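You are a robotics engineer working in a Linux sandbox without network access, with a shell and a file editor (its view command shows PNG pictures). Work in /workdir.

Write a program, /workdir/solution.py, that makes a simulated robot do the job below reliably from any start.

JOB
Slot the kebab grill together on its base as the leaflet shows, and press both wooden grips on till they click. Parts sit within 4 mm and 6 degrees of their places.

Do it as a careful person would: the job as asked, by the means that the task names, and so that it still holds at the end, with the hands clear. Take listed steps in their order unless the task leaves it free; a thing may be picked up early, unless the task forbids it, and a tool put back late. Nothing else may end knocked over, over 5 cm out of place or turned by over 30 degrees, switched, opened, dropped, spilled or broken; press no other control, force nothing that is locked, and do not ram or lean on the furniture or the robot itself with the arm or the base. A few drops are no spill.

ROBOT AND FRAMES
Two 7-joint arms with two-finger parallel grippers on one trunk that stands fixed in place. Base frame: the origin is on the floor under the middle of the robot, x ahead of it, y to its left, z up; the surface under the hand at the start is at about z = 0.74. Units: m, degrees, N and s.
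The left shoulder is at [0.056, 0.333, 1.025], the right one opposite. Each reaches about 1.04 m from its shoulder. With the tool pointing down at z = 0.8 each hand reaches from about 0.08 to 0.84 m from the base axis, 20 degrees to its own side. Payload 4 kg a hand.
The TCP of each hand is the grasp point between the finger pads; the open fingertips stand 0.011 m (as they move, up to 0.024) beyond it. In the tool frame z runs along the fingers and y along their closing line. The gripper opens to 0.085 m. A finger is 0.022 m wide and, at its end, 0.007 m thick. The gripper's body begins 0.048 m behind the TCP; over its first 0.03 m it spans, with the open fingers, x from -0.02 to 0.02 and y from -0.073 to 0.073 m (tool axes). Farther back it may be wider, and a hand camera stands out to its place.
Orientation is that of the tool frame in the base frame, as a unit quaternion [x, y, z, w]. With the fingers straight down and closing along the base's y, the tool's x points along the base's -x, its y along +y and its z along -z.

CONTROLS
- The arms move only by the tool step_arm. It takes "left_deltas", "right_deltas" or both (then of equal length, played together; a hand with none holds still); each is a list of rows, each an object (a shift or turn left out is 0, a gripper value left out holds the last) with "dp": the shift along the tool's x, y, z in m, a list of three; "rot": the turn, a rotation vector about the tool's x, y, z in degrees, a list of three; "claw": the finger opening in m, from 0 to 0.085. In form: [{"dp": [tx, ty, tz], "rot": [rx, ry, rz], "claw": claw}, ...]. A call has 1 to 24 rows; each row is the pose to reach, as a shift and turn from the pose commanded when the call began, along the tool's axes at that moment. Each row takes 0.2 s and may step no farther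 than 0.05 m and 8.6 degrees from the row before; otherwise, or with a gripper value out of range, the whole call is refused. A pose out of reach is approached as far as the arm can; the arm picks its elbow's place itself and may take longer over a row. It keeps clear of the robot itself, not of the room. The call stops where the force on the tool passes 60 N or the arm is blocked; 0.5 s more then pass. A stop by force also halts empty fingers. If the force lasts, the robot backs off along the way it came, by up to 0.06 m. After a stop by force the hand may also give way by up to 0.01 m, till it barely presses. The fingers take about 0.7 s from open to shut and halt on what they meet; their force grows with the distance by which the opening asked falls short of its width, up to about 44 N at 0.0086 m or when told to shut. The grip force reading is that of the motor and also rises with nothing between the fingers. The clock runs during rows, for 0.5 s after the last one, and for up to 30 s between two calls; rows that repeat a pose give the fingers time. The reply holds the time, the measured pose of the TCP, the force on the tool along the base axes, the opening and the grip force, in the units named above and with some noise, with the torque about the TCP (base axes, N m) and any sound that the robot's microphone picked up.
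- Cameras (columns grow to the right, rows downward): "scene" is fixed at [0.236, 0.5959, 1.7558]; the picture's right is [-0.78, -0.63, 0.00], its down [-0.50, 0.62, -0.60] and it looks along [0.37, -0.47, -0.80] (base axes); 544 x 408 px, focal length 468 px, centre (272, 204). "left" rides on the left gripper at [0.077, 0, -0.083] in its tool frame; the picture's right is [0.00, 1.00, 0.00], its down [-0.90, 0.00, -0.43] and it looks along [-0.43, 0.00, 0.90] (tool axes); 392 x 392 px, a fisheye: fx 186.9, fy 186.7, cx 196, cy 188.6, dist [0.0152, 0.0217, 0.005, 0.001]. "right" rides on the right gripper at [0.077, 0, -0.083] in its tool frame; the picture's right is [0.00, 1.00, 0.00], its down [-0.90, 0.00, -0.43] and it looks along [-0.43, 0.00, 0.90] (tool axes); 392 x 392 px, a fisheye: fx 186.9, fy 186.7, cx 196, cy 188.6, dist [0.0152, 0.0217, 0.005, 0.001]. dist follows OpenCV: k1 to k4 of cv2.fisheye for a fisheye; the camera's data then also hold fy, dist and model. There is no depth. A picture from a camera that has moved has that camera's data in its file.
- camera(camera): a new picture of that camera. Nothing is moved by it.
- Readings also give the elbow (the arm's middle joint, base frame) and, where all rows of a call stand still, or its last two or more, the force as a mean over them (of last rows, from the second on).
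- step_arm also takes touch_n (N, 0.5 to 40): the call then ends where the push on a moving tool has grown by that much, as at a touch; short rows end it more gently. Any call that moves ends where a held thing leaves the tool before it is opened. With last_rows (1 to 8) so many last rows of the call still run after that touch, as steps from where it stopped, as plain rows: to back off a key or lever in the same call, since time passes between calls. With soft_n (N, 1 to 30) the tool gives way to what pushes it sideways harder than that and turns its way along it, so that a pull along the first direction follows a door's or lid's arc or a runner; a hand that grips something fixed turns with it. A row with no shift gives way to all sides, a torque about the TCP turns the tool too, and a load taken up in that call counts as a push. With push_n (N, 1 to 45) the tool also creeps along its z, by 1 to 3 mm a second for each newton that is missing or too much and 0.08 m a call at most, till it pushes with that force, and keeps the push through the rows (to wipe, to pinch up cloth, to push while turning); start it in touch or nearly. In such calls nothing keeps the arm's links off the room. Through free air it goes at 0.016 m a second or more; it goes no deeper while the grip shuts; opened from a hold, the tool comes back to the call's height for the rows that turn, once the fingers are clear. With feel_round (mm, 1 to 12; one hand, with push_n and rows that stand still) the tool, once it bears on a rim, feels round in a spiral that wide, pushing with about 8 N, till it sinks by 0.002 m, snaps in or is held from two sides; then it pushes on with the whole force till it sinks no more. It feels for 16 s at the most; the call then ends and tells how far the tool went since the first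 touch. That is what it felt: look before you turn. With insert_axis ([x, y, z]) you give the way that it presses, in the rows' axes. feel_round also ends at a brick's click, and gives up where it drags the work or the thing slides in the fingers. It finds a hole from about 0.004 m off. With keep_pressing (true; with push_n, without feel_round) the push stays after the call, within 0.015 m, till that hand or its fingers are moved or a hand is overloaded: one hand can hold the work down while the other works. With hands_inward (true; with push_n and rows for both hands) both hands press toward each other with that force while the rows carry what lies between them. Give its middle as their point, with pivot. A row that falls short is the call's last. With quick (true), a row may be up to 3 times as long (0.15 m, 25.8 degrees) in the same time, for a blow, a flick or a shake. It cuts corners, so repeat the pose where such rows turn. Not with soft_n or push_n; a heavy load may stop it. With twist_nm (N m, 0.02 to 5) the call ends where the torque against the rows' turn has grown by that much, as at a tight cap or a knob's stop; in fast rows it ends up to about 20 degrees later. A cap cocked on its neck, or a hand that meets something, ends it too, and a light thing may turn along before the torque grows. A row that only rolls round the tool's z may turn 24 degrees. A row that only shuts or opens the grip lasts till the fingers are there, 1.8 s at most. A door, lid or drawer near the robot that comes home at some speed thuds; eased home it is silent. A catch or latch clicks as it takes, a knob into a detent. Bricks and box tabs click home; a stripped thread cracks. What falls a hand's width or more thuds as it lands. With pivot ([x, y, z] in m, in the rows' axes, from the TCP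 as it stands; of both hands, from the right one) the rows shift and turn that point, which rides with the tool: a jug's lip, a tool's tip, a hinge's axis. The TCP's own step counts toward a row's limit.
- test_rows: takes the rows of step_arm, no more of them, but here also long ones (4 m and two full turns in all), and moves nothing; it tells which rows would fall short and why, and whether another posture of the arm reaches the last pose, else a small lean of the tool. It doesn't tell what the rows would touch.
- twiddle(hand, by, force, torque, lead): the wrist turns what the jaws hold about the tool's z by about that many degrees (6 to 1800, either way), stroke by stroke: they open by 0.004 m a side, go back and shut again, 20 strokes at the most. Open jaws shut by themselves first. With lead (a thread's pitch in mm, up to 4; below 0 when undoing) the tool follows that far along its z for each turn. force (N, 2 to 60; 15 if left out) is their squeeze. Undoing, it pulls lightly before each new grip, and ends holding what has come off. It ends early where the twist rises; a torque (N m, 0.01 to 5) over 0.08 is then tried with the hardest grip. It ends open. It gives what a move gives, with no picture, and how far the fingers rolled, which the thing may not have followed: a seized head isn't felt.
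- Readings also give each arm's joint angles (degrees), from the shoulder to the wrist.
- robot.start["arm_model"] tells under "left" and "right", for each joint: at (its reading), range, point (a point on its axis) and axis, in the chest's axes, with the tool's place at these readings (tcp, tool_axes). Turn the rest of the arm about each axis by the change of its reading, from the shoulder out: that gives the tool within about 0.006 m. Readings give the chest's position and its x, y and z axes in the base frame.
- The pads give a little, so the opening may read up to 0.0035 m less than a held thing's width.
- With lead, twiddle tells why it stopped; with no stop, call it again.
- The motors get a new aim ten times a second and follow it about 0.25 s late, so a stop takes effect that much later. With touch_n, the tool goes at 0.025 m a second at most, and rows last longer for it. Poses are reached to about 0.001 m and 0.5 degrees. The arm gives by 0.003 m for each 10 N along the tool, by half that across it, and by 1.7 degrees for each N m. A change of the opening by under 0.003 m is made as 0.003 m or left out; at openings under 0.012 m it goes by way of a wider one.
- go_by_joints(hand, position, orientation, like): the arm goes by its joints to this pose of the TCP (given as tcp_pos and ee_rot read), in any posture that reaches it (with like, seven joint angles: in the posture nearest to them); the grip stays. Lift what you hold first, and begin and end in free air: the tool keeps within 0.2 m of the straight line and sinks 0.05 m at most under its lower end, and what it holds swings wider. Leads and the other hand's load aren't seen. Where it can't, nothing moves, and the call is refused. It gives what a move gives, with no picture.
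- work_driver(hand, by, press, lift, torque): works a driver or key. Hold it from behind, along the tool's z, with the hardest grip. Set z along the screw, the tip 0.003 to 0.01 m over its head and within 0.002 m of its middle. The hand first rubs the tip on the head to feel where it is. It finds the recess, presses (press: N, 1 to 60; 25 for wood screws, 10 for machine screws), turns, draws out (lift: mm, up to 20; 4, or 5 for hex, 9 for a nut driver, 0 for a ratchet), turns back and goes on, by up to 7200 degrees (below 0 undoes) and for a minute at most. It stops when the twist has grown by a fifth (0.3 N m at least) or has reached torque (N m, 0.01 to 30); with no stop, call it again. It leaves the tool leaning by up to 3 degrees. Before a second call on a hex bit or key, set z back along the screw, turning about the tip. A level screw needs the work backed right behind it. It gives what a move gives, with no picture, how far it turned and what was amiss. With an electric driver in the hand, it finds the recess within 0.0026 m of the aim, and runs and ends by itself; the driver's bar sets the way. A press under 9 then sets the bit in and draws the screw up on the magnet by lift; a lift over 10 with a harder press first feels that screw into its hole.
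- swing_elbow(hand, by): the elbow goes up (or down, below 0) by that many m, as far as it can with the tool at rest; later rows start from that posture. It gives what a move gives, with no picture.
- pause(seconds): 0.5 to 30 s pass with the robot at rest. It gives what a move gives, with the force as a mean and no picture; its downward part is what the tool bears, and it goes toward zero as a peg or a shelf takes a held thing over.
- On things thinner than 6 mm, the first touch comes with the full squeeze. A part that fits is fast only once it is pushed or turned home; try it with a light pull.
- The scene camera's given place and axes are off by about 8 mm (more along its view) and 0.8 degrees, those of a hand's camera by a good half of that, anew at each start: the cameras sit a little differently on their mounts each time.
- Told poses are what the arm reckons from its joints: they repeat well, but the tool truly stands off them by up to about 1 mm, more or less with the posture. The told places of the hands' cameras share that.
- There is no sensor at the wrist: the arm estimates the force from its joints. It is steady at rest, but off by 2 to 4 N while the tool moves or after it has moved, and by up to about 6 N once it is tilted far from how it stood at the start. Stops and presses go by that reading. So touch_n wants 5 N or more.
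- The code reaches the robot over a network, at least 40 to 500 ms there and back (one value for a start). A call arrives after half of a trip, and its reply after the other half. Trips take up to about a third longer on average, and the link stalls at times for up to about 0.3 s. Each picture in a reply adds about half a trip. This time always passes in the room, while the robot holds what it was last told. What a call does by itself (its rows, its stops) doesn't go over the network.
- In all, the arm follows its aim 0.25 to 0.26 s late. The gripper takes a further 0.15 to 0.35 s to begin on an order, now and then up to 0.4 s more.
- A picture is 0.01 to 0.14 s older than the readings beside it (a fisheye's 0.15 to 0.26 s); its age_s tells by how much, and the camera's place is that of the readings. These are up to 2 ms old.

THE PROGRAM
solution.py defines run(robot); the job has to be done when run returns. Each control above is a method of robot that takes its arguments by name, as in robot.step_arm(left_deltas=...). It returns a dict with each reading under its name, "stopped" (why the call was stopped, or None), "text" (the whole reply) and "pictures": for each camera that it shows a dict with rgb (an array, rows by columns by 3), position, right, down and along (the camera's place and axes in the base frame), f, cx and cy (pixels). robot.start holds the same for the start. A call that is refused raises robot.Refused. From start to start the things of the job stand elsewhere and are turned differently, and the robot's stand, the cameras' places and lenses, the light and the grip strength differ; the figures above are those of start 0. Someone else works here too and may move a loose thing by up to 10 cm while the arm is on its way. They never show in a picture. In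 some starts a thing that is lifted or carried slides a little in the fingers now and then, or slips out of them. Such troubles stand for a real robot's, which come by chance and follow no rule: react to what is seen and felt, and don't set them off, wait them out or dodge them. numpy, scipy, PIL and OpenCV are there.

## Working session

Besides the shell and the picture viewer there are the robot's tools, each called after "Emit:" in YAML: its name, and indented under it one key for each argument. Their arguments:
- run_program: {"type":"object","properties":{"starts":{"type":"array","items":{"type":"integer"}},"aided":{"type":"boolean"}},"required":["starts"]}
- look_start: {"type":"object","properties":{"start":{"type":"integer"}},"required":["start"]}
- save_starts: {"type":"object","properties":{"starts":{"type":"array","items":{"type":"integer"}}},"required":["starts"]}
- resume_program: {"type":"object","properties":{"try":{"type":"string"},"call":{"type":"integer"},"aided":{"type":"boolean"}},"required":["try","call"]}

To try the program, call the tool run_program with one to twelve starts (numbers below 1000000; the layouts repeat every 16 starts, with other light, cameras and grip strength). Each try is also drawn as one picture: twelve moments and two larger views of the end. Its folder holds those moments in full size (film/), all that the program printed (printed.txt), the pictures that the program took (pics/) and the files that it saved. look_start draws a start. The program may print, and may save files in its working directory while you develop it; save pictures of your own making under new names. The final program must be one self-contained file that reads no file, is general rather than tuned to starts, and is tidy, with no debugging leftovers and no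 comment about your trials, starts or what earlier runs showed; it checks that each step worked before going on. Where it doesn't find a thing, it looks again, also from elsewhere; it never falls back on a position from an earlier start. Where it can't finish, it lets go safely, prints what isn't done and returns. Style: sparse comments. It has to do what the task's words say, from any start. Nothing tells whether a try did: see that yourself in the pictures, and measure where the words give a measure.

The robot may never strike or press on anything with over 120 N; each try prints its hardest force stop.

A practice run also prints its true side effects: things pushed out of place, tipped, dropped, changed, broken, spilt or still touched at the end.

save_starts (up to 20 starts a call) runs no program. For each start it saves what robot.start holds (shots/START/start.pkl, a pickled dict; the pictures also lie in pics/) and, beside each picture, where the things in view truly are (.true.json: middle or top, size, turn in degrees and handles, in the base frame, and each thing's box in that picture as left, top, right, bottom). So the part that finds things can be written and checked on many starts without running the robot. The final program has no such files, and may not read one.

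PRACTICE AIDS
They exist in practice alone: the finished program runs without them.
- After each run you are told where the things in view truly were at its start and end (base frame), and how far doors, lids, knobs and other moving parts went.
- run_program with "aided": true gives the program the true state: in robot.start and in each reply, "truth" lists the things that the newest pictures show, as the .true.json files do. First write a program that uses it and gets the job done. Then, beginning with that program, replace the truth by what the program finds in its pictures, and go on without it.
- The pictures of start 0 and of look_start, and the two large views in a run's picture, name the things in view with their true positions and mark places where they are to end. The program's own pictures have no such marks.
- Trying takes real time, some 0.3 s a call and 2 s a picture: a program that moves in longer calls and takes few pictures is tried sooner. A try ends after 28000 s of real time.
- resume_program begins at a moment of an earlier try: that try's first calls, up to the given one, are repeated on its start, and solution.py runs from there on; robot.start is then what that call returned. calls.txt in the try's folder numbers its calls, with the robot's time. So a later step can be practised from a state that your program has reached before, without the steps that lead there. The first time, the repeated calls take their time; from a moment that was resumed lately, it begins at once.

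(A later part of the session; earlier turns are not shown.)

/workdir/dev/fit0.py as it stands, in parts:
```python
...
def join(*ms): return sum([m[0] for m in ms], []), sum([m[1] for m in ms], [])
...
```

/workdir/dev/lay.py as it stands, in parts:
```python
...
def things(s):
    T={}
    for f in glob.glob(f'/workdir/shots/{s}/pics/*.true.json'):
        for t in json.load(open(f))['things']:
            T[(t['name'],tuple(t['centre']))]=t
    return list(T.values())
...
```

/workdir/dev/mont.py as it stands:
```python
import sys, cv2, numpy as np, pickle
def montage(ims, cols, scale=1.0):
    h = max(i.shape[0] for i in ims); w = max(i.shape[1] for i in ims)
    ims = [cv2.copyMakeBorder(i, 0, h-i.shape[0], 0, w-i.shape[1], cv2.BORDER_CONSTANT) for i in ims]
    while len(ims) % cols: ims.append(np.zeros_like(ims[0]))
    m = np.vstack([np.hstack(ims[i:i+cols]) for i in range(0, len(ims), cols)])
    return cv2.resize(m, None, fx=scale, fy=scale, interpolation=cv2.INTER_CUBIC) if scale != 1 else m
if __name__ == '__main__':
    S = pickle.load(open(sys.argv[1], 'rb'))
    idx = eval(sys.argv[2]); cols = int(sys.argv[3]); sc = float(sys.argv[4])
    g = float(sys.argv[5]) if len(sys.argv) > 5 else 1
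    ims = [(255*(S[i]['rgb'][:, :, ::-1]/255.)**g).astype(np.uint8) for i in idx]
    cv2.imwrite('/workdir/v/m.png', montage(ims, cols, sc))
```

```bash
cd /workdir; cat src/c_sight.py src/d_search.py
```

```text
# Cameras and model fitting

CAMERA_AXES = np.array([[0, -0.9026, -0.4305], [1, 0, 0], [0, -0.4305, 0.9026]])
CAMERA = Pose([0.077, 0, -0.083], CAMERA_AXES / norm(CAMERA_AXES, axis=0))


class Link:
    """A pose that a fit may vary; slack is its spread along (mm) and about (degrees) its own axes."""

    def __init__(self, pose, slack=(0,) * 6):
        self.prior, self.pose = pose, pose
        self.sigma = np.array(slack, float) * [MM, MM, MM, 1, 1, 1]
        self.x = np.zeros(6)

    def set(self, x):
        self.x = x
        d = x * self.sigma
        self.pose = self.prior * Pose(d[:3], rv(d[3:]))


def frames(chain):
    return list(itertools.accumulate((link.pose for link in chain), Pose.__mul__))


class Body:
    def __init__(self, shape, *chain):
        self.shape, self.chain = shape, chain
        self.seen = self.matched = 0

    @property
    def pose(self):
        return frames(self.chain)[-1]

    @property
    def score(self):
        return self.matched / (self.seen + 4)


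def sample(image, uv):
    uv = np.asarray(uv, np.float32)
    return cv2.remap(image, uv[..., 0], uv[..., 1], cv2.INTER_LINEAR)


class View:
    """One picture of a hand camera. hands lists (tool pose, opening), the camera's own hand first."""

    def __init__(self, picture, mount, hands, table_colour=None):
        self.lens = picture['f'], picture['fy'], picture['cx'] - 0.5, picture['cy'] - 0.5, picture['dist']
        axes = np.stack([picture['right'], picture['down'], picture['along']], 1)
        told = Pose(picture['position'], Rotation.from_matrix(axes).as_matrix())
        self.tool = Link(told * CAMERA.inv(), (0.6, 0.6, 0.6, 0.12, 0.12, 0.12))
        self.chain = self.tool, mount
        rgb = np.asarray(picture['rgb'], np.float32)
        self.likeness = {}
        self.clear = self.unblocked(rgb.shape[:2], hands)
        self.image = cv2.GaussianBlur(rgb, (0, 0), 0.6)
        self.image /= self.table_colour() if table_colour is None else table_colour

    @property
    def pose(self):
        return frames(self.chain)[-1]

    def project(self, points):
        fx, fy, cx, cy, k = self.lens
        q = self.pose.inv()(points)
        r = np.hypot(q[..., 0], q[..., 1]) + 1e-12
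        a = np.arctan2(r, q[..., 2])
        b = np.minimum(a, 1.4) ** 2
        scale = a * (1 + b * (k[0] + b * (k[1] + b * (k[2] + b * k[3])))) / r
        return np.stack([fx * q[..., 0] * scale + cx, fy * q[..., 1] * scale + cy], -1)

    def unblocked(self, size, hands):
        mask = np.zeros(size, np.uint8)
        for n, (tool, gap) in enumerate(hands):
            for hull in hand_hulls(gap)[:None if n else -1]:
                mix = np.linspace(0, 1, 5)[:, None, None, None]
                points = tool(hull[:, None] * mix + hull * (1 - mix)).reshape(-1, 3)
                points = points[self.pose.inv()(points)[:, 2] > 0.005]
                if len(points) > 2:
                    cv2.fillConvexPoly(mask, cv2.convexHull(self.project(points).astype(np.int32)), 1)
        rows, columns = np.indices(size)
        mask[np.hypot(columns - self.lens[2], rows - self.lens[3]) > 208] = 1
        mask[[0, -1]] = mask[:, [0, -1]] = 1
        return 1 - cv2.dilate(mask, np.ones((9, 9))).astype(np.float32)

    def shows(self, uv):
        return sample(self.clear, uv.reshape(1, -1, 2)).reshape(uv.shape[:-1]) > 0.99

    def table_colour(self):
        uv = self.project(lattice(np.arange(0.42, 0.85, 0.01), np.arange(-0.5, 0.5, 0.01), [TABLE]))
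        colours = sample(self.image, uv[self.shows(uv)][None])[0]
        light = colours.sum(1)
        return np.median(colours[light > 0.8 * np.percentile(light, 85)], 0)

    def hidden(self, points, bodies):
        out = np.zeros(len(points), bool)
        for body in bodies:
            back = body.pose.inv()
            eye, local = back(self.pose.t), back(points)
            for solid in body.shape.solids:
                out |= solid.blocks(eye, local)
        return out

    def outline(self, body, bodies):
        """Points on the body's visible outline (its own frame), their pixels and outward normals."""
        pose = body.pose
        a, b, n1, n2 = body.shape.edges.transpose(1, 0, 2)
        sight = a - pose.inv()(self.pose.t)
        rim = ((sight * n1).sum(1) < 0) != ((sight * n2).sum(1) < 0)
        pixels = np.minimum(norm(self.project(pose(a)) - self.project(pose(b)), axis=1), 400)
        count = (pixels / 3).astype(int) * rim
        i = np.repeat(np.arange(len(a)), count)
        if not len(i):
            return np.zeros((0, 3)), np.zeros((0, 2)), np.zeros((0, 2))
        part = (np.arange(len(i)) - (np.cumsum(count) - count)[i] + 1) / (count[i] + 1)
        points = a[i] + part[:, None] * (b - a)[i]
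        uv = self.project(pose(points))
        along = self.project(pose(points + 1e-4 * (b - a)[i])) - uv
        normal = along[:, ::-1] * [1, -1] / (norm(along, axis=1, keepdims=True) + 1e-15)
        outward = self.project(pose(points + 1e-5 * (n1 + n2)[i])) - uv
        normal *= np.sign((outward * normal).sum(1))[:, None]
        keep = self.shows(uv) & ~self.hidden(pose(points), bodies)
        return points[keep], uv[keep], normal[keep]

    def find_edges(self, uv, normal, reach, colour):
        """Along each normal: offset and strength of the step from colour to the background."""
        s = np.arange(-reach - 1, reach + 3.01, 0.25)
        line = uv[:, None] + s[:, None] * normal[:, None]
        across = (normal[:, ::-1] * [1, -1])[:, None]
        profile = sum(sample(self.image, line + k * across) for k in (-1, 0, 1)) / 3
        contrast = profile[:, -3:].mean(1) - colour
        size = norm(contrast, axis=1)
        step = ((profile[:, 6:] - profile[:, :-6]) * contrast[:, None]).sum(2) / (size[:, None] + 1e-6)
        s = s[3:-3]
        peak = np.zeros(step.shape, bool)
        peak[:, 1:-1] = (step[:, 1:-1] >= step[:, :-2]) & (step[:, 1:-1] > step[:, 2:])
        k = np.argmax(step * peak * (abs(s) <= reach) * np.exp(-0.5 * (s / reach) ** 2), 1)
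        i = np.arange(len(k))
        near = np.clip(k[:, None] + np.arange(-4, 5), 0, len(s) - 1)
        weight = np.maximum(step[i[:, None], near] - 0.75 * step[i, k][:, None], 0) + 1e-9
        return (weight * s[near]).sum(1) / weight.sum(1), step[i, k] * peak[i, k], size


def fit(views, bodies, others=(), reaches=(6, 4, 2.5, 2)):
    """Moves all links of the views and bodies till the outlines lie on the pictures' edges."""
    links = [k for k in dict.fromkeys(k for o in (*views, *bodies) for k in o.chain) if k.sigma.any()]
    column = {k: slice(6 * i, 6 * i + 6) for i, k in enumerate(links)}
    for reach in reaches:
        matches = []
        for body in bodies:
            body.seen = body.matched = 0
            for view in views:
                points, uv, normal = view.outline(body, [*bodies, *others])
                if len(points):
                    offset, strength, contrast = view.find_edges(uv, normal, reach, body.shape.colour)
                    ok = (strength > 0.045) & (contrast > 0.15)
                    body.seen += (contrast > 0.15).sum()
                    body.matched += (ok & (abs(offset) < 1)).sum()
                    matches.append((view, body, points[ok], (uv + offset[:, None] * normal)[ok], normal[ok],
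                                    np.minimum(strength[ok] / 0.2, 1)))
        for _ in range(3):
            H, g = np.eye(6 * len(links)), np.concatenate([k.x for k in links])
            for view, body, points, target, normal, weight in matches:
                P = body.pose(points)
                uv = view.project(P)
                error = ((uv - target) * normal).sum(1)
                slope = ((view.project(P + 1e-5 * np.eye(3)[:, None]) - uv) * normal).sum(2).T / 1e-5
                J = np.zeros((len(P), len(g)))
                for sign, chain in ((1, body.chain), (-1, view.chain)):
                    for link, frame in zip(chain, frames(chain)):
                        if link in column:
                            turn = np.radians(np.cross(P - frame.t, slope))
                            J[:, column[link]] += sign * np.hstack([slope @ frame.R, turn @ frame.R]) * link.sigma
                w = weight / (1 + (error / max(reach / 5, 0.4)) ** 2) / 0.6 ** 2
                H += J.T @ (J * w[:, None])
                g += J.T @ (w * error)
            step = np.linalg.solve(H, g)
            for link in links:
                link.set(link.x - step[column[link]])
    spread = np.sqrt(np.diag(np.linalg.inv(H)))
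    for link in links:
        link.spread = spread[column[link]] * link.sigma


# Searching the pictures

def hues(rgb):
    r, g, b = np.moveaxis(np.log(np.maximum(rgb, 0) + 0.02), -1, 0)
    return np.stack([g, r - g, b - g], -1)


def look_up(image, uv):
    u, v = np.moveaxis(np.clip(np.rint(uv), 0, len(image) - 1).astype(int), -1, 0)
    return image[v, u]


def colour_match(views, shape, R, t):
    """For many poses: how well the spots show the part's colour."""
    points = shape.spots @ np.swapaxes(R, -1, -2) + t[:, None]
    total = count = 0
    for view in views:
        if shape not in view.likeness:
            off = (hues(view.image) - hues(shape.colour)) / shape.tolerance
            view.likeness[shape] = cv2.dilate(np.exp(-0.5 * (off ** 2).sum(-1)), np.ones((3, 3)))
        uv = view.project(points)
        clear = look_up(view.clear, uv)
        total, count = total + (look_up(view.likeness[shape], uv) * clear).sum(1), count + clear.sum(1)
    return total / np.maximum(count, 0.7 * len(shape.spots))


def edge_match(views, shape, R, t, blur=2.5):
    """For many poses: how well the outline lies on steps of colour."""
    a, b, n1, n2 = shape.edges.transpose(1, 0, 2)
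    length = norm(b - a, axis=1)
    count = (length / (norm(shape.hi - shape.lo) / 14)).round().astype(int)
    count = np.maximum(count, length > 0.012)
    i = np.repeat(np.arange(len(a)), count)
    part = (np.arange(len(i)) - (np.cumsum(count) - count)[i] + 0.5) / count[i]
    points, along, n1, n2 = a[i] + part[:, None] * (b - a)[i], (b - a)[i], n1[i], n2[i]
    total = seen = whole = 0
    for view in views:
        sight = points - np.einsum('nji,nj->ni', R, view.pose.t - t)[:, None]
        n, m = np.nonzero(((sight * n1).sum(2) < 0) != ((sight * n2).sum(2) < 0))
        out = np.cross(along[m], sight[n, m])
        extent = norm(out, axis=1) / norm(sight[n, m], axis=1) ** 2 / count[i][m]
        out *= (np.sign((out * (n1 + n2)[m]).sum(1)) * norm(sight[n, m], axis=1) / norm(out, axis=1))[:, None]
        inner, outer = (view.project(np.einsum('nij,nj->ni', R[n], points[m] + out * k / view.lens[0]) + t[n])
                        for k in (-0.7 * blur, blur))
        clear = look_up(view.clear, outer) * look_up(view.clear, inner) * extent
        inner, outer = look_up(view.image, inner), look_up(view.image, outer)
        contrast = outer - shape.colour
        step = ((outer - inner) * contrast).sum(1) / (norm(contrast, axis=1) + 0.05)
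        total = total + np.bincount(n, np.clip(step / (0.1 + 0.5 * norm(contrast, axis=1)), 0, 1) * clear, len(t))
        seen, whole = seen + np.bincount(n, clear, len(t)), whole + np.bincount(n, extent, len(t))
    return total / (np.maximum(seen, 0.6 * whole / len(views)) + 1e-9)


def resting(shape, turn, floor=TABLE):
    """The pose in which the part, so turned, rests on the floor with its middle over the origin."""
    R = rv(turn)
    return Pose(at(-R @ shape.middle, floor - (shape.corners @ R[2]).min()), R)


def slack_on_floor(pose, shift=10.0, turn=6.0, rise=0.4, lean=0.2):
    up = abs(pose.R[2]) > 0.7
    return np.concatenate([np.where(up, rise, shift), np.where(up, turn, lean)])


def rate(views, body):
    pose = body.pose
    return body.score * min(1, 0.3 + colour_match(views, body.shape, pose.R[None], pose.t[None])[0] / 0.7)


def search(views, shape, rest, region, others=(), step=0.008, tries=5, lean=0.2):
    """The best fits of a part that rests so, anywhere in region (x0, x1, y0, y1) and turned anyhow."""
    places = lattice(np.arange(region[0], region[1], step), np.arange(region[2], region[3], step), [0])
    found = []
    for yaw in np.arange(0, 180, min(12.0, math.degrees(2 * step / max(shape.hi - shape.lo)))):
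        pose = flat(0, 0, 0, yaw) * rest
        t = places + pose.t
        match = colour_match(views, shape, pose.R, t)
        found += [(match[k], pose.R, t[k]) for k in np.nonzero(match > 0.45)[0]]
    if not found:
        return []
    colour, R, t = (np.array(column) for column in zip(*found))
    for other in others:
        points = other.pose.inv()(np.einsum('nij,mj->nmi', R, shape.spots) + t[:, None])
        colour = colour * ((other.shape.distance(points) < 0.008).mean(1) < 0.3)
    keep = np.argsort(-colour)[:12000]
    R, t = R[keep], t[keep]
    quality = colour[keep] ** 0.5 * np.concatenate(
        [edge_match(views, shape, R[k:k + 2000], t[k:k + 2000]) for k in range(0, len(t), 2000)])
    middles = t + R @ shape.middle
    bodies = []
    for _ in range(tries):
        k = np.argmax(quality)
        if quality[k] < 0.25:
            break
        quality[(norm(middles - middles[k], axis=1) < 0.02) & (abs(R[:, :, 0] @ R[k, :, 0]) > 0.96)] = 0
        pose = Pose(t[k], R[k])
        body = Body(shape, Link(pose, slack_on_floor(pose, lean=lean)))
        refit(views, [body], others)
        body.rating = rate(views, body)
        bodies.append(body)
    return sorted(bodies, key=lambda body: -body.rating)


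def refit(views, bodies, others=(), **options):
    """A fit that leaves the views' own links as they were."""
    links = {link: link.x for view in views for link in view.chain}
    fit(views, bodies, others, **options)
    for link, x in links.items():
        link.set(x)
```

```bash
cd /workdir; cat dev/util.py dev/lib2.py dev/a4.py
```

```text
import sys,pickle,json,glob,cv2,numpy as np
sys.path.insert(0,'/workdir/dev')
from mont import montage
np.set_printoptions(suppress=True,linewidth=200,precision=4)
def load_src(names='abc'):
    g={}
    for f in sorted(glob.glob('/workdir/src/*.py')):
        if f.split('/')[-1][0] in names: exec(compile(open(f).read(),f,'exec'),g)
    return g
globals().update({k:v for k,v in load_src('abcd').items() if not k.startswith('__')})
NAMES={'grill base':BASE,'grill end plate':END,'grill side plate':SIDE,'charcoal plate':COAL,'wire grid':GRID,'wooden grip':GRIP}
def true_pose(t):
    sh=NAMES[t['name']]; c=np.array(t['centre'])
    if sh is BASE: return flat(c[0],c[1],0.74,t['yaw'])
    R=rz(t['yaw']+(90 if sh in(END,GRID,GRIP) else 0))
    if sh is GRIP and t['tilt']>45: R=rz(t['yaw'])@rv([0,90,0])@rz(90)
    return Pose(c-R@sh.middle,R)
def hands_of(state,cam):
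    hs=[cam,'left' if cam=='right' else 'right']
    return [(Pose(state[h+'_tcp_pos'],Rotation.from_quat(state[h+'_ee_rot']).as_matrix()),state[h+'_finger_gap']) for h in hs]
def start_view(k,cam,mount=None):
    d=pickle.load(open(f'/workdir/shots/{k}/start.pkl','rb'))
    v=View(d['pictures'][cam],mount or Link(CAMERA,(3,3,3,.5,.5,.5)),hands_of(d,cam)); v.rgb=d['pictures'][cam]['rgb']
    from lay import things
    v.truth=[t for t in things(k) if t['name'] in NAMES]
    return v
def shot_view(d,mount):
    v=View(d,mount,hands_of(d['state'],d['cam'])); v.rgb=d['rgb']; v.truth=[t for t in (d.get('truth') or []) if t['name'] in NAMES]; return v
def draw(v,bodies,s=3,g=0.7,crop=None):
    im=(255*(v.rgb[:,:,::-1]/255.)**g).astype(np.uint8)
    im=cv2.resize(im,None,fx=s,fy=s,interpolation=cv2.INTER_CUBIC)
    m=cv2.resize(v.clear,None,fx=s,fy=s,interpolation=cv2.INTER_NEAREST).astype(np.uint8)
    cv2.drawContours(im,cv2.findContours(m,cv2.RETR_LIST,cv2.CHAIN_APPROX_NONE)[0],-1,(255,128,0),1)
    for b in bodies:
        P,uv,n=v.outline(b,bodies)
        if not len(P): continue
        off,st,co=v.find_edges(uv,n,2,b.shape.colour)
        for p,o,a,c in zip(uv,off,st,co):
            u=np.round((p+0.5)*s-0.5).astype(int)
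            col=(0,255,255) if c<=0.15 else (0,255,0) if (a>0.045 and abs(o)<1) else (255,0,255)
            cv2.rectangle(im,tuple(map(int,u)),tuple(map(int,u+(s>2))),col,-1)
    return im[:int(300*s)] if crop is None else im[int(crop[2]*s):int(crop[3]*s),int(crop[0]*s):int(crop[1]*s)]
import numpy as np, pickle, math
from scipy.spatial.transform import Rotation as Rot
import cv2
np.set_printoptions(suppress=True, linewidth=200, precision=4)
Z = np.array([0, 0, 1.0])
R0 = np.diag([-1.0, 1.0, -1.0])
def rz(a): return Rot.from_euler('z', a, degrees=True).as_matrix()
def rv(v): return Rot.from_rotvec(v, degrees=True).as_matrix()
def rotvec(R): return Rot.from_matrix(R).as_rotvec(degrees=True)
def wrap(a, m=360.0): return (a + m/2) % m - m/2
def down(yaw=0.0, pitch=0.0): return rz(yaw) @ R0 @ rv([0, pitch, 0])
def at(p, z): return np.array([p[0], p[1], z])
norm = np.linalg.norm
def split(R):
    z = R[:, 2]; ax = np.cross([0, 0, -1.0], z); s = norm(ax)
    sw = ax/s*math.degrees(math.atan2(s, -z[2])) if s > 1e-9 else np.zeros(3)
    T = rv(-sw) @ R @ R0
    return sw, math.degrees(math.atan2(T[1, 0], T[0, 0]))
SIDE = {'left': 1, 'right': -1}
CAM_P = np.array([0.077, 0, -0.083])
CAM_R = Rot.from_matrix(np.array([[0, 1, 0], [-0.9026, 0, -0.4305], [-0.4305, 0, 0.9026]]).T).as_matrix()
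def look_pose(target, dist, az, el, roll=0):
    a, e = math.radians(az), math.radians(el)
    along = np.array([math.cos(a)*math.cos(e), math.sin(a)*math.cos(e), -math.sin(e)])
    right = np.array([-math.sin(a), math.cos(a), 0])
    R = np.stack([right, np.cross(along, right), along], 1) @ rz(roll) @ CAM_R.T
    return np.asarray(target) - dist*along - R @ CAM_P, R
class Log:
    last = {}; shots = []
    @staticmethod
    def upd(rep):
        Log.last = {**Log.last, **rep}
        extra = [l for l in rep['text'].split('\n') if not l.startswith(('time', 'left', 'right', 'chest'))]
        if extra and 'time' in rep: print('   *', rep['time'], extra)
        return rep
class Arm:
    def __init__(s, robot, h):
        s.r = robot; s.h = h; s.side = SIDE[h]; s.S = np.array([0.06, 0.333*s.side, 1.025])
        s.p, s.R = s.pose()
    def get(s, k): return Log.last[s.h+'_'+k]
    def pose(s): return np.array(s.get('tcp_pos')), Rot.from_quat(s.get('ee_rot')).as_matrix()
    @property
    def gap(s): return s.get('finger_gap')
    def span(s, p, R=R0): return norm(p-0.3095*R[:, 2]-s.S)
    def az(s, p): return math.degrees(math.atan2(p[1]-s.S[1], p[0]-s.S[0]))
    def wrist(s, p, R):
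        p0, Rn = s.pose()
        d = split(R)[1] - split(Rn)[1]
        j = s.get('joint angles')[6] - s.side*(d - (s.az(p-0.31*R[:, 2])-s.az(p0-0.31*Rn[:, 2])))
        return wrap(j), d - s.side*(wrap(j)-j)
    def best(s, p, yaw, n=2):
        return min((yaw+360/n*k for k in range(n)), key=lambda y: abs(s.wrist(np.array(p), down(y))[0]))
    def go(s, p, R=None, claw=None, step=0.04, astep=8.0, hold=0, **kw):
        if R is None: R = s.R
        p = np.asarray(p, float); p0 = s.p
        (s0, y0), (s1, y1) = split(s.R), split(R)
        dy = wrap(y1-y0)
        if abs(dy) > 10: dy += 360*round((s.wrist(p, R)[1]-dy)/360)
        n = max(1, int(math.ceil(max(norm(p-p0)/step, (abs(dy)+norm(s1-s0))/astep))))
        poses = [(p0+(p-p0)*t, rv(s0+(s1-s0)*t) @ rz(y0+dy*t) @ R0) for t in list(np.arange(1, n+1)/n) + [1.0]*hold]
        for i in range(0, len(poses), 24):
            rows = [{'dp': (s.R.T @ (q-s.p)).tolist(), 'rot': rotvec(s.R.T @ Q).tolist()} for q, Q in poses[i:i+24]]
            if claw is not None:
                for r in rows: r['claw'] = claw
            rep = Log.upd(s.r.step_arm(**{s.h+'_deltas': rows}, **kw))
            s.p, s.R = poses[i:i+24][-1]
            q, Q = s.pose(); e, a = q-s.p, rotvec(Q @ s.R.T)
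            if rep['stopped'] or 'short' in rep['text'] or norm(e) > 0.012 or norm(a) > 4 or 'push_n' in kw:
                if not rep['stopped'] and 'push_n' not in kw: s.say('! SHORT %s %s' % (e*1000, a))
                s.p, s.R = q, Q; return False
        if hold:
            if norm(e) > 0.002: print('   ! off by', e*1000, a)
            s.p, s.R = s.p+0.3*e, rv(0.3*a) @ s.R
        return True
    def jump(s, p, yaw):
        w = np.asarray(p)+0.3095*Z-s.S; d = min(norm(w), 0.734); az = s.az(p)
        j4 = math.degrees(math.acos((d*d-0.4208**2-0.3143**2)/(2*0.4208*0.3143)))
        j2 = math.degrees(math.acos(w[2]/norm(w))-math.acos((d*d+0.4208**2-0.3143**2)/(2*0.4208*d)))
        like = [-s.side*az, j2, 0, j4, 0, 180-j2-j4, wrap(180+s.side*(az-yaw))]
        try:
            Log.upd(s.r.go_by_joints(hand=s.h, position=list(map(float, p)), orientation=Rot.from_matrix(down(yaw)).as_quat().tolist(), like=list(map(float, like))))
        except s.r.Refused as e: print('refused', e)
        s.p, s.R = s.pose(); s.say('jump %s' % np.round(like))
    def up(s, z): return s.go(at(s.p, z))
    def claw(s, w):
        Log.upd(s.r.step_arm(**{s.h+'_deltas': [{'claw': w}]})); s.say('claw %.3f' % w)
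    def say(s, tag):
        g = s.get
        print('%6.1f %s %s' % (Log.last['time'], s.h[0], tag), g('tcp_pos'), 'F', g('ft_force'), 'gap', s.gap, g('grip_force'), 'J', [round(j) for j in g('joint angles')])
    def shot(s, tag='', cam=None):
        cam = cam or s.h
        rep = Log.upd(s.r.camera(camera=cam))
        d = dict(rep['pictures'][cam]); d['cam'] = cam; d['tag'] = tag; d['truth'] = rep.get('truth')
        d['state'] = {k: v for k, v in Log.last.items() if k not in ('arm_model', 'pictures', 'text', 'truth')}
        if cam != 'scene':
            d['tcp'], d['R'] = s.pose(); d['gap'] = s.gap
        Log.shots.append(d)
        return d
def run(robot):
    Log.last = dict(robot.start)
    try: work(robot, Arm(robot, 'left'), Arm(robot, 'right'))
    finally: pickle.dump(Log.shots, open('shots.pkl', 'wb'))
class Lost(Exception): pass
def work(robot, L, Rt):
    def see(A, name, near=None, tag='', cam=None):
        T = [t for t in A.shot(tag or name, cam)['truth'] if t['name'] == name]
        if near is not None: T.sort(key=lambda t: norm(np.array(t['centre'])-near))
        if not T: print('not seen', name); raise Lost
        print('  truth', tag, name, T[0]['centre'], T[0]['yaw'], T[0]['tilt'])
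        return np.array(T[0]['centre']), T[0]['yaw'], T[0]
    def look(A, p, z=1.0, yaw=None):
        q = at(p, z)
        while A.span(q) > 0.7: q[:2] += 0.01*(A.S-q)[:2]
        A.go(q, down(A.best(q, 90 if yaw is None else yaw)), claw=0.085, hold=2)
    def carry(A, p, R=None, **kw):
        A.go(p, R, **kw)
        if A.gap < 0.0012: A.say('LOST'); raise Lost
    def put(A, p, R, tag, over, touch):
        carry(A, p+over*Z, R, hold=2, step=0.03)
        A.say('over'); see(A, tag, p, 'over')
        carry(A, p-0.003*Z, R, step=0.005, touch_n=touch)
        A.say('down, short by %.1f' % ((A.pose()[0][2]-p[2])*1000))
    def retry(f, A):
        for k in range(2):
            try: return f()
            except Lost:
                Log.upd(robot.pause(seconds=1)); A.up(1.0); A.claw(0.085)
                print([(t['name'], t['centre'], t['yaw'], t['tilt']) for t in A.shot('lost')['truth']]); A.shot('lost', 'scene')
    L.up(1.05); Rt.up(1.05)
    Rt.jump([0.4, -0.4, 1.1], -90); L.jump([0.45, 0.33, 1.1], 90)
    A = L
    look(A, [0.55, 0.3], 1.05)
    T = A.shot()['truth']
    ends = sorted([t['centre'] for t in T if t['name'] == 'grill end plate'])
    sides = sorted([t['centre'] for t in T if t['name'] == 'grill side plate'])
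    def plate(k, name, c):
        end = k < 2; half = 0.075 if end else 0.04
        look(A, c, 1.0)
        c, yaw, t = see(A, name, c)
        if t['tilt'] > 8: return
        R = down(A.best(c, yaw+(90 if end else 0)))
        g = c+(half-0.016)*Z
        A.go(g+0.06*Z, R, claw=0.03, hold=2); A.go(g, R, hold=2); A.claw(0.0)
        carry(A, g+0.04*Z, R, step=0.01)
        carry(A, at(g, 0.99), R, step=0.03)
        B, by, _ = see(A, 'grill base')
        tgt = sorted((at(B, 0.74)+rz(by) @ ([0.115*sg, 0, 0.012+0.15-0.016] if end else [0, 0.065*sg, 0.012+0.12-0.016]) for sg in (1, -1)), key=A.span)[1-k % 2]
        R = down(A.best(tgt, by+(90 if end else 0)))
        carry(A, at((tgt+B)/2, 0.99 if not end else 0.95), R, step=0.03)
        put(A, tgt, R, name, 0.04 if end else 0.09, 25)
        A.claw(0.025); A.up(1.0)
        see(A, name, tgt, 'placed')
    for k, (name, c) in enumerate([('grill end plate', e) for e in ends]+[('grill side plate', e) for e in sides]):
        retry(lambda: plate(k, name, c), A)
    L.go([0.35, 0.45, 1.05], down(90))
    A = Rt
    def flat(name):
        look(A, [0.55, -0.3], 1.05)
        c, yaw, _ = see(A, name)
        look(A, c, 0.9, yaw)
        c, yaw, _ = see(A, name)
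        grid = name == 'wire grid'
        off = np.array([0, 0, 0.022 if grid else 0.036]); zz = 0.132-0.0037 if grid else 0.052
        g = at(c, 0.74)+off
        R = down(A.best(g, yaw+90*grid))
        A.go(g+0.06*Z, R, claw=0.072 if grid else 0.04, hold=2); A.go(g, R, hold=2); A.say('at'); A.claw(0.048 if grid else 0.0)
        carry(A, g+0.04*Z, R, step=0.01)
        carry(A, at(g, 0.98), R, step=0.03)
        B, by, _ = see(A, 'grill base')
        tgt = at(B, 0.74+zz)+off
        R = down(A.best(tgt, by+90*grid))
        carry(A, at(tgt, 0.98), R, step=0.03)
        put(A, tgt, R, name, 0.96-tgt[2], 10)
        A.claw(0.072 if grid else 0.014); A.up(1.0)
        see(A, name, tgt, 'placed')
    for name in ('charcoal plate', 'wire grid'): retry(lambda: flat(name), A)
    F = np.array([0.62, -0.3, 0.74])
    def grip(sg):
        look(A, [0.45, -0.05], 1.05)
        c = [t['centre'] for t in A.shot()['truth'] if t['name'] == 'wooden grip' and t['centre'][2] < 0.8]
        if not c: return
        look(A, c[0], 0.95)
        c, yaw, t = see(A, 'wooden grip', np.array(c[0]))
        ty = A.best(c, yaw+90); R = down(ty); g = at(c, 0.74+0.026)
        A.go(at(g, 0.95), R, claw=0.045); A.go(g, R, hold=2); A.claw(0)
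        carry(A, at(g, 0.97), R, step=0.03)
        R = down(ty-yaw)
        carry(A, at(F, 0.97), R, step=0.03); carry(A, at(F, g[2]+0.001), R, step=0.03, hold=1); A.claw(0.085); A.up(0.85)
        A.go(at(F, 0.85), down(180), hold=2)
        c, yaw, t = see(A, 'wooden grip', F)
        u = rz(yaw) @ [1, 0, 0]; R = down(yaw+180); g = c+0.006*Z+0.003*u
        A.go(g+0.04*Z, R, hold=1); A.shot('ends'); A.go(g, R, hold=2); A.claw(0.06)
        Q = rv(68*np.cross(u, Z)); g2 = at(c, 0.74+0.0162+0.001)+Q @ (g-c)
        carry(A, g+0.04*Z, R); carry(A, g2+0.04*Z, Q @ R, astep=7); carry(A, g2, Q @ R, step=0.01, hold=1); A.say('stood'); A.shot('stood', 'scene')
        A.claw(0.085); see(A, 'wooden grip', c); A.go(g2+0.04*Z); A.go(at(c, 0.85), down(180), hold=2)
        c, yaw, t = see(A, 'wooden grip', c)
        R = down(A.best(c, yaw+90)); g = at(c, 0.74+0.027)
        A.go(at(g, 0.82), R, claw=0.05); A.go(g, R, hold=2); A.claw(0)
        carry(A, at(g, 0.96), R, step=0.03)
        B, by, _ = see(A, 'grill base')
        tgt = at(B, 0.74)+rz(by) @ [0.115*sg, 0, 0.162+0.027]
        R = down(A.best(tgt, by+90))
        carry(A, tgt+0.02*Z, R, step=0.03, hold=2)
        E, _, _ = see(A, 'grill end plate', tgt, 'tongue')
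        carry(A, tgt+0.006*Z, R, hold=2); see(A, 'wooden grip', tgt, 'over'); A.say('MARK over')
        for k in range(1, 13):
            ok = A.go(tgt+(0.004-0.002*k)*Z, R, step=0.001); A.say('press %d' % k)
            if not ok or A.get('ft_force')[2] > 40: break
        see(A, 'wooden grip', tgt, 'pressed')
        A.claw(0.05); A.up(0.95); A.claw(0)
        see(A, 'wooden grip', tgt, 'free')
        A.go(at(tgt, 0.925), R, touch_n=8); A.say('touch')
        A.go(A.p, hold=15, push_n=45); A.say('push')
        A.up(0.96); see(A, 'wooden grip', tgt, 'done')
    for sg in (1, -1): retry(lambda: grip(sg), A)
    A.go([0.45, -0.2, 1.05]); A.shot('end', 'scene')
```

View /workdir/start0/pics/000_scene.png

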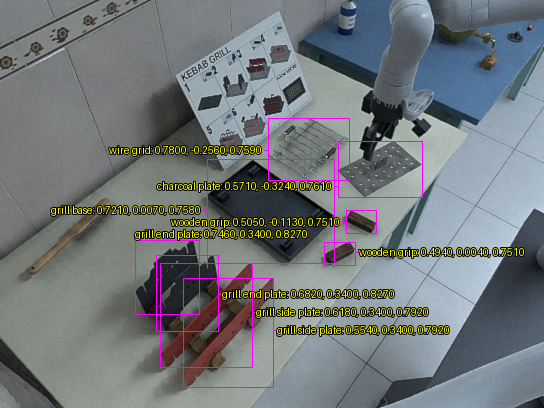

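```bash
cd /workdir; cat dev/lay.py dev/t3.py dev/mont.py dev/reach.py; ls runs; python3 - <<'E'
import sys; sys.path.insert(0,'dev')
from lay import things
for k in range(16):
    T=things(k)
    print(k, ' | '.join('%s %.2f %.2f %.0f'%(t['name'].replace('grill ','')[:5],t['centre'][0],t['centre'][1],t['yaw']) for t in sorted(T,key=lambda t:t['name'])))
E
```

```text
import json,glob,numpy as np,pickle
def things(s):
    T={}
    for f in glob.glob(f'/workdir/shots/{s}/pics/*.true.json'):
        for t in json.load(open(f))['things']:
            T[(t['name'],tuple(t['centre']))]=t
    return list(T.values())
if __name__=='__main__':
  for s in range(16):
    for k in (s,s+16):
        T=things(k); d=pickle.load(open(f'/workdir/shots/{k}/start.pkl','rb'))
        def g(n): return ' '.join('(%.2f %.2f %d)'%(t['centre'][0],t['centre'][1],t['yaw']) for t in sorted(T,key=lambda t:t['centre']) if t['name']==n)
        print('%2d'%k,'B',g('grill base'),'E',g('grill end plate')[-14:],'C',g('charcoal plate'),'W',g('wire grid'),'G',g('wooden grip'), 'L',g('leaflet'), 'ch',np.round(d['chest position'],3))
from util import *
import time
REST={BASE:resting(BASE,[0,0,0],0.7465),END:resting(END,[0,0,0],0.752),SIDE:resting(SIDE,[0,0,0],0.752),COAL:resting(COAL,[0,0,0]),GRID:resting(GRID,[0,0,0]),GRIP:resting(GRIP,[90,0,0])}
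for k in eval(sys.argv[1]):
    V={cam:start_view(k,cam) for cam in('left','right')}
    found=[]; out='%2d'%k; t0=time.time()
    for sh,n,cams in [(BASE,1,'lr'),(SIDE,2,'l'),(END,2,'l'),(COAL,1,'r'),(GRID,1,'r'),(GRIP,2,'lr')]:
        for j in range(n):
            c=sorted([b for cam in V if cam[0] in cams for b in search([V[cam]],sh,REST[sh],(0.25,0.92,-0.6,0.6),found,step=0.006 if sh in(GRID,GRIP) else 0.008,lean=2 if sh in (END,SIDE) else .2)],key=lambda b:-b.rating)
            if not c: out+=' | %s none'%sh.name[:4]; continue
            def err(b): return min([norm(b.pose(sh.middle)-true_pose(t)(sh.middle))*1000 for t in V['left'].truth if NAMES[t['name']] is sh]+[999])
            wrong=[b.rating for b in c if err(b)>20]
            out+=' | %s %.2f %2.0f (%.2f)'%(sh.name[:4],c[0].rating,err(c[0]),max(wrong+[0]))
            if c[0].rating>0.4: found.append(c[0])
    print(out,'%.0fs'%(time.time()-t0),flush=True)
import sys, cv2, numpy as np, pickle
def montage(ims, cols, scale=1.0):
    h = max(i.shape[0] for i in ims); w = max(i.shape[1] for i in ims)
    ims = [cv2.copyMakeBorder(i, 0, h-i.shape[0], 0, w-i.shape[1], cv2.BORDER_CONSTANT) for i in ims]
    while len(ims) % cols: ims.append(np.zeros_like(ims[0]))
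    m = np.vstack([np.hstack(ims[i:i+cols]) for i in range(0, len(ims), cols)])
    return cv2.resize(m, None, fx=scale, fy=scale, interpolation=cv2.INTER_CUBIC) if scale != 1 else m
if __name__ == '__main__':
    S = pickle.load(open(sys.argv[1], 'rb'))
    idx = eval(sys.argv[2]); cols = int(sys.argv[3]); sc = float(sys.argv[4])
    g = float(sys.argv[5]) if len(sys.argv) > 5 else 1
    ims = [(255*(S[i]['rgb'][:, :, ::-1]/255.)**g).astype(np.uint8) for i in idx]
    cv2.imwrite('/workdir/v/m.png', montage(ims, cols, sc))
import numpy as np
from lay import things
S={'l':np.array([0.06,0.333,1.025]),'r':np.array([0.06,-0.333,1.025])}
def d(h,p,t,th):
    a=np.radians(th); return np.linalg.norm(np.array(p)+0.3095*(np.sin(a)*np.array([t[0],t[1],0])+np.cos(a)*np.array([0,0,1]))-S[h])
def best(h,p,t,L): return min((d(h,p,t,th),th) for th in range(-L,L+1,5))
def need(B,yaw,L):
    a=np.radians(yaw); ex=np.array([np.cos(a),np.sin(a)]); ey=np.array([-ex[1],ex[0]]); o=[]
    o.append(max(best('l',[*(B+s*0.115*ex),0.92],ey,L)[0] for s in(1,-1)))
    o.append(max(best('l',[*(B+s*0.065*ey),0.945],ex,L)[0] for s in(1,-1)))
    o.append(best('r',[*B,0.95],ex,L)[0])
    o.append(min(best('r',[*(B+s*0.04*ey),0.93],ey,0)[0] for s in(1,-1)))
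    o.append(max(min(best(h,[*(B+s*0.115*ex),0.935],ey,L)[0] for h in 'lr') for s in(1,-1)))
    o.append(max(min(best(h,[*(B+s*0.115*ex),0.935],ey,L)[0] for h in 'r') for s in(1,-1)))
    return np.array(o)
for s in range(16):
    t=[t for t in things(s)+things(s+16) if t['name']=='grill base'][0]; B=np.array(t['centre'][:2]); y=t['yaw']
    out='%2d %s %4d '%(s,B,y)
    for L in (0,30):
        out+=str(np.round(need(B,y,L)[:6]*1000).astype(int))
        c=[]
        for dy in (-25,0,25):
          for r in np.arange(0,0.25,0.01):
            ok=[a for a in range(90,271,10) if need(B+r*np.array([np.cos(np.radians(a)),np.sin(np.radians(a))]),y+dy,L)[:5].max()<0.72]
            if ok: c.append('%d:%d'%(dy,r*100)); break
        out+=' '.join(c)+'  '
    print(out)
002_start12
003_start14
004_start14
005_start14
006_start14
007_start14
007_start5
009_start10
010_start1
011_start1
012_start1
0 charc 0.57 -0.32 73 | base 0.72 0.01 177 | end p 0.68 0.34 0 | end p 0.75 0.34 0 | side  0.55 0.34 -90 | side  0.62 0.34 -90 | wire  0.78 -0.26 90 | woode 0.49 0.00 159 | woode 0.51 -0.11 96
1 charc 0.40 -0.28 -105 | base 0.56 0.04 -90 | end p 0.53 0.39 0 | end p 0.60 0.39 0 | side  0.40 0.39 -90 | side  0.47 0.39 -90 | wire  0.61 -0.28 -100 | woode 0.40 0.03 -98 | woode 0.33 -0.01 -4
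2 charc 0.53 -0.35 -98 | base 0.66 -0.05 -96 | end p 0.68 0.29 0 | end p 0.75 0.29 0 | side  0.55 0.29 -90 | side  0.62 0.29 -90 | wire  0.73 -0.42 -74 | woode 0.82 -0.06 139 | woode 0.52 -0.15 -3
3 charc 0.53 -0.31 -83 | base 0.72 -0.02 -90 | end p 0.68 0.29 0 | end p 0.75 0.29 0 | side  0.55 0.29 -90 | side  0.62 0.29 -90 | wire  0.75 -0.42 116 | woode 0.48 0.25 -13 | woode 0.56 -0.07 47
4 charc 0.44 -0.43 -87 | base 0.53 0.03 177 | end p 0.53 0.29 0 | end p 0.60 0.29 0 | side  0.40 0.29 -90 | side  0.47 0.29 -90 | wire  0.66 -0.25 -101 | woode 0.34 0.20 62 | woode 0.50 -0.25 35
5 charc 0.43 -0.26 -97 | base 0.58 0.07 85 | end p 0.58 0.39 0 | end p 0.65 0.39 0 | side  0.45 0.39 -90 | side  0.52 0.39 -90 | wire  0.67 -0.37 5 | woode 0.38 0.20 -132 | woode 0.43 0.11 -167
6 charc 0.56 -0.17 -79 | base 0.68 0.12 -90 | end p 0.68 0.44 0 | end p 0.75 0.44 0 | side  0.55 0.44 -90 | side  0.62 0.44 -90 | wire  0.80 -0.16 91 | woode 0.49 0.28 -138 | woode 0.52 0.19 143
7 charc 0.39 -0.42 -90 | base 0.60 -0.12 77 | end p 0.53 0.24 0 | end p 0.60 0.24 0 | side  0.40 0.24 -90 | side  0.47 0.24 -90 | wire  0.60 -0.47 -165 | woode 0.40 -0.10 -50 | woode 0.40 -0.21 -70
8 charc 0.43 -0.24 -81 | base 0.57 0.12 172 | end p 0.58 0.39 0 | end p 0.65 0.39 0 | side  0.45 0.39 -90 | side  0.52 0.39 -90 | wire  0.67 -0.27 -77 | woode 0.63 -0.08 145 | woode 0.48 -0.06 -124
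9 charc 0.47 -0.23 71 | base 0.60 0.12 -103 | end p 0.58 0.44 0 | end p 0.65 0.44 0 | side  0.45 0.44 -90 | side  0.52 0.44 -90 | wire  0.68 -0.24 -78 | woode 0.40 0.15 -99 | woode 0.42 -0.04 -179
10 charc 0.45 -0.33 -87 | base 0.53 0.02 89 | end p 0.58 0.34 0 | end p 0.65 0.34 0 | side  0.45 0.34 -90 | side  0.52 0.34 -90 | wire  0.63 -0.34 90 | woode 0.38 0.07 -45 | woode 0.70 0.11 -129
11 charc 0.49 -0.30 -88 | base 0.65 0.02 93 | end p 0.63 0.34 0 | end p 0.70 0.34 0 | side  0.50 0.34 -90 | side  0.57 0.34 -90 | wire  0.68 -0.31 -93 | woode 0.47 0.10 -147 | woode 0.45 -0.04 -54
12 charc 0.44 -0.35 86 | base 0.60 -0.01 -163 | end p 0.58 0.29 0 | end p 0.65 0.29 0 | side  0.45 0.29 -90 | side  0.52 0.29 -90 | leafl 0.90 -0.29 -91 | wire  0.64 -0.30 -78 | woode 0.39 0.13 177 | woode 0.37 -0.13 -142
13 charc 0.53 -0.30 -82 | base 0.72 0.04 -3 | end p 0.68 0.34 0 | end p 0.75 0.34 0 | side  0.55 0.34 -90 | side  0.62 0.34 -90 | wire  0.76 -0.30 96 | woode 0.51 0.18 -180 | woode 0.51 -0.10 35
14 charc 0.43 -0.28 -103 | base 0.61 0.05 -85 | end p 0.58 0.39 0 | end p 0.65 0.39 0 | side  0.45 0.39 -90 | side  0.52 0.39 -90 | wire  0.66 -0.25 -94 | woode 0.45 -0.03 -152 | woode 0.40 0.16 -62
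15 charc 0.49 -0.31 -96 | base 0.66 0.04 -8 | end p 0.63 0.34 0 | end p 0.70 0.34 0 | side  0.50 0.34 -90 | side  0.57 0.34 -90 | wire  0.68 -0.21 -80 | woode 0.43 0.08 164 | woode 0.46 -0.11 180
```

```bash
cd /workdir; python3 - <<'E'
import pickle,numpy as np
d=pickle.load(open('shots/0/start.pkl','rb'))
for h in ('left','right'):
    m=d['arm_model'][h]; print(h, m.keys() if isinstance(m,dict) else type(m))
    for j in m['joints']: print(j)
    print({k:v for k,v in m.items() if k!='joints'})
print([k for k in d])
for r in ('012_start1','011_start1','010_start1','009_start10'):
    S=pickle.load(open(f'runs/{r}/shots.pkl','rb'))
    print(r,[(i,s['tag'][:9],s['cam'][0]) for i,s in enumerate(S)])
E
```

```text
left dict_keys(['at', 'range', 'point', 'axis', 'slides', 'tcp', 'tool_axes'])Traceback (most recent call last):
  File "<stdin>", line 5, in <module>
KeyError: 'joints'
```

```bash
cd /workdir; python3 - <<'E'
import pickle,numpy as np
d=pickle.load(open('shots/0/start.pkl','rb'))
for h in ('left','right'):
    m=d['arm_model'][h]
    for k,v in m.items(): print(h,k,v)
print([k for k in d])
for r in ('012_start1','011_start1','010_start1','009_start10'):
    S=pickle.load(open(f'runs/{r}/shots.pkl','rb'))
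    print(r,' '.join('%d:%s'%(i,s['tag'].replace('grill ','')[:6]) for i,s in enumerate(S)))
E
```

```text
left at [-54.86, 9.64, -7.39, 108.02, 1.55, 62.3, -133.29]
left range [[-175.0, 175.0], [-126.0, 126.0], [-175.0, 175.0], [2.0, 145.0], [-175.0, 175.0], [-117.0, 117.0], [-175.0, 175.0]]
left point [[0.06, 0.33, -0.1284], [0.0556, 0.3331, 0.0], [0.0707, 0.3656, 0.2074], [0.0956, 0.3901, 0.415], [0.2265, 0.5207, 0.3186], [0.2908, 0.5892, 0.2696], [0.2908, 0.5896, 0.1021]]
left axis [[0.0, 0.0, -1.0], [-0.8177, 0.5756, 0.0], [0.0964, 0.1369, 0.9859], [-0.738, 0.6745, -0.0215], [0.6053, 0.6475, -0.4629], [-0.7296, 0.6838, 0.0025], [-0.0004, 0.0033, -1.0]]
left slides [False, False, False, False, False, False, False]
left tcp [0.2908, 0.5901, -0.0399]
left tool_axes [[-1.0, -0.0025, 0.0004], [-0.0025, 1.0, 0.0033], [-0.0004, 0.0033, -1.0]]
right at [1.19, 32.14, -35.42, 76.83, 18.51, 76.74, 143.46]
right range [[-175.0, 175.0], [-126.0, 126.0], [-175.0, 175.0], [2.0, 145.0], [-175.0, 175.0], [-117.0, 117.0], [-175.0, 175.0]]
right point [[0.06, -0.33, -0.1284], [0.0601, -0.3354, 0.0], [0.1722, -0.3394, 0.1781], [0.2808, -0.332, 0.3582], [0.4404, -0.2058, 0.3124], [0.5231, -0.1442, 0.2881], [0.523, -0.1441, 0.1207]]
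right axis [[0.0, 0.0, 1.0], [-0.0208, 0.9998, 0.0], [-0.5319, -0.0111, -0.8467], [-0.5075, 0.8046, 0.3083], [-0.7812, -0.5806, 0.2292], [-0.5967, 0.8025, -0.0007], [-0.0005, 0.0005, 1.0]]
right slides [False, False, False, False, False, False, False]
right tcp [0.5231, -0.1442, -0.0214]
right tool_axes [[-1.0, -0.0016, -0.0005], [-0.0016, 1.0, -0.0005], [0.0005, -0.0005, -1.0]]
['stopped', 'text', 'time', 'left_tcp_pos', 'left_ee_rot', 'left_ft_force', 'left_ft_torque', 'left_finger_gap', 'left_grip_force', 'left_joint angles', 'left_elbow', 'right_tcp_pos', 'right_ee_rot', 'right_ft_force', 'right_ft_torque', 'right_finger_gap', 'right_grip_force', 'right_joint angles', 'right_elbow', 'chest position', 'chest axes', 'pictures', 'arm_model']
012_start1 0: 1: 2: 3: 4: 5: 6: 7: 8: 9: 10: 11: 12: 13: 14: 15: 16: 17: 18: 19: 20: 21: 22: 23: 24: 25: 26: 27:
011_start1 0: 1:end pl 2:base 3:over 4:placed 5:end pl 6:base 7:over 8:placed 9:side p 10:base 11:over 12:placed 13:side p 14:base 15:over 16:placed 17:charco 18:charco 19:base 20:over 21:placed 22:wire g 23:wire g 24:base 25:over 26:placed 27: 28:wooden 29:wooden 30:ends 31:stood 32:wooden 33:wooden 34:base 35:tongue 36:over 37:presse 38:free 39:done 40: 41:wooden 42:wooden 43:ends 44:stood 45:wooden 46:wooden 47:base 48:tongue 49:over 50:presse 51:free 52:done 53:end
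010_start1 0: 1:end pl 2:base 3:over 4:placed 5:end pl 6:base 7:over 8:placed 9:side p 10:base 11:over 12:placed 13:side p 14:base 15:over 16:placed 17:charco 18:charco 19:base 20:over 21:placed 22:wire g 23:wire g 24:base 25:over 26:placed 27: 28:wooden 29:wooden 30:ends 31:stood 32:wooden 33:wooden 34:base 35:tongue 36:over 37:presse 38:free 39:done 40: 41:wooden 42:wooden 43:ends 44:stood 45:wooden 46:wooden 47:base 48:tongue 49:over 50:presse 51:free 52:done 53:end
009_start10 0:base 1:base 2: 3:end pl 4:base 5:over 6:placed 7:end pl 8:base 9:over 10:placed 11:side p 12:base 13:over 14:placed 15:side p 16:base 17:over 18:placed 19:charco 20:charco 21:base 22:over 23:placed 24:wire g 25:wire g 26:base 27:over 28:placed
```

```bash
cd /workdir; python3 dev/mont.py runs/011_start1/shots.pkl "[1,3,8,11,18,21,23,25,26,29,33,36]" 4 1 0.7
```

```text
(no output)
```

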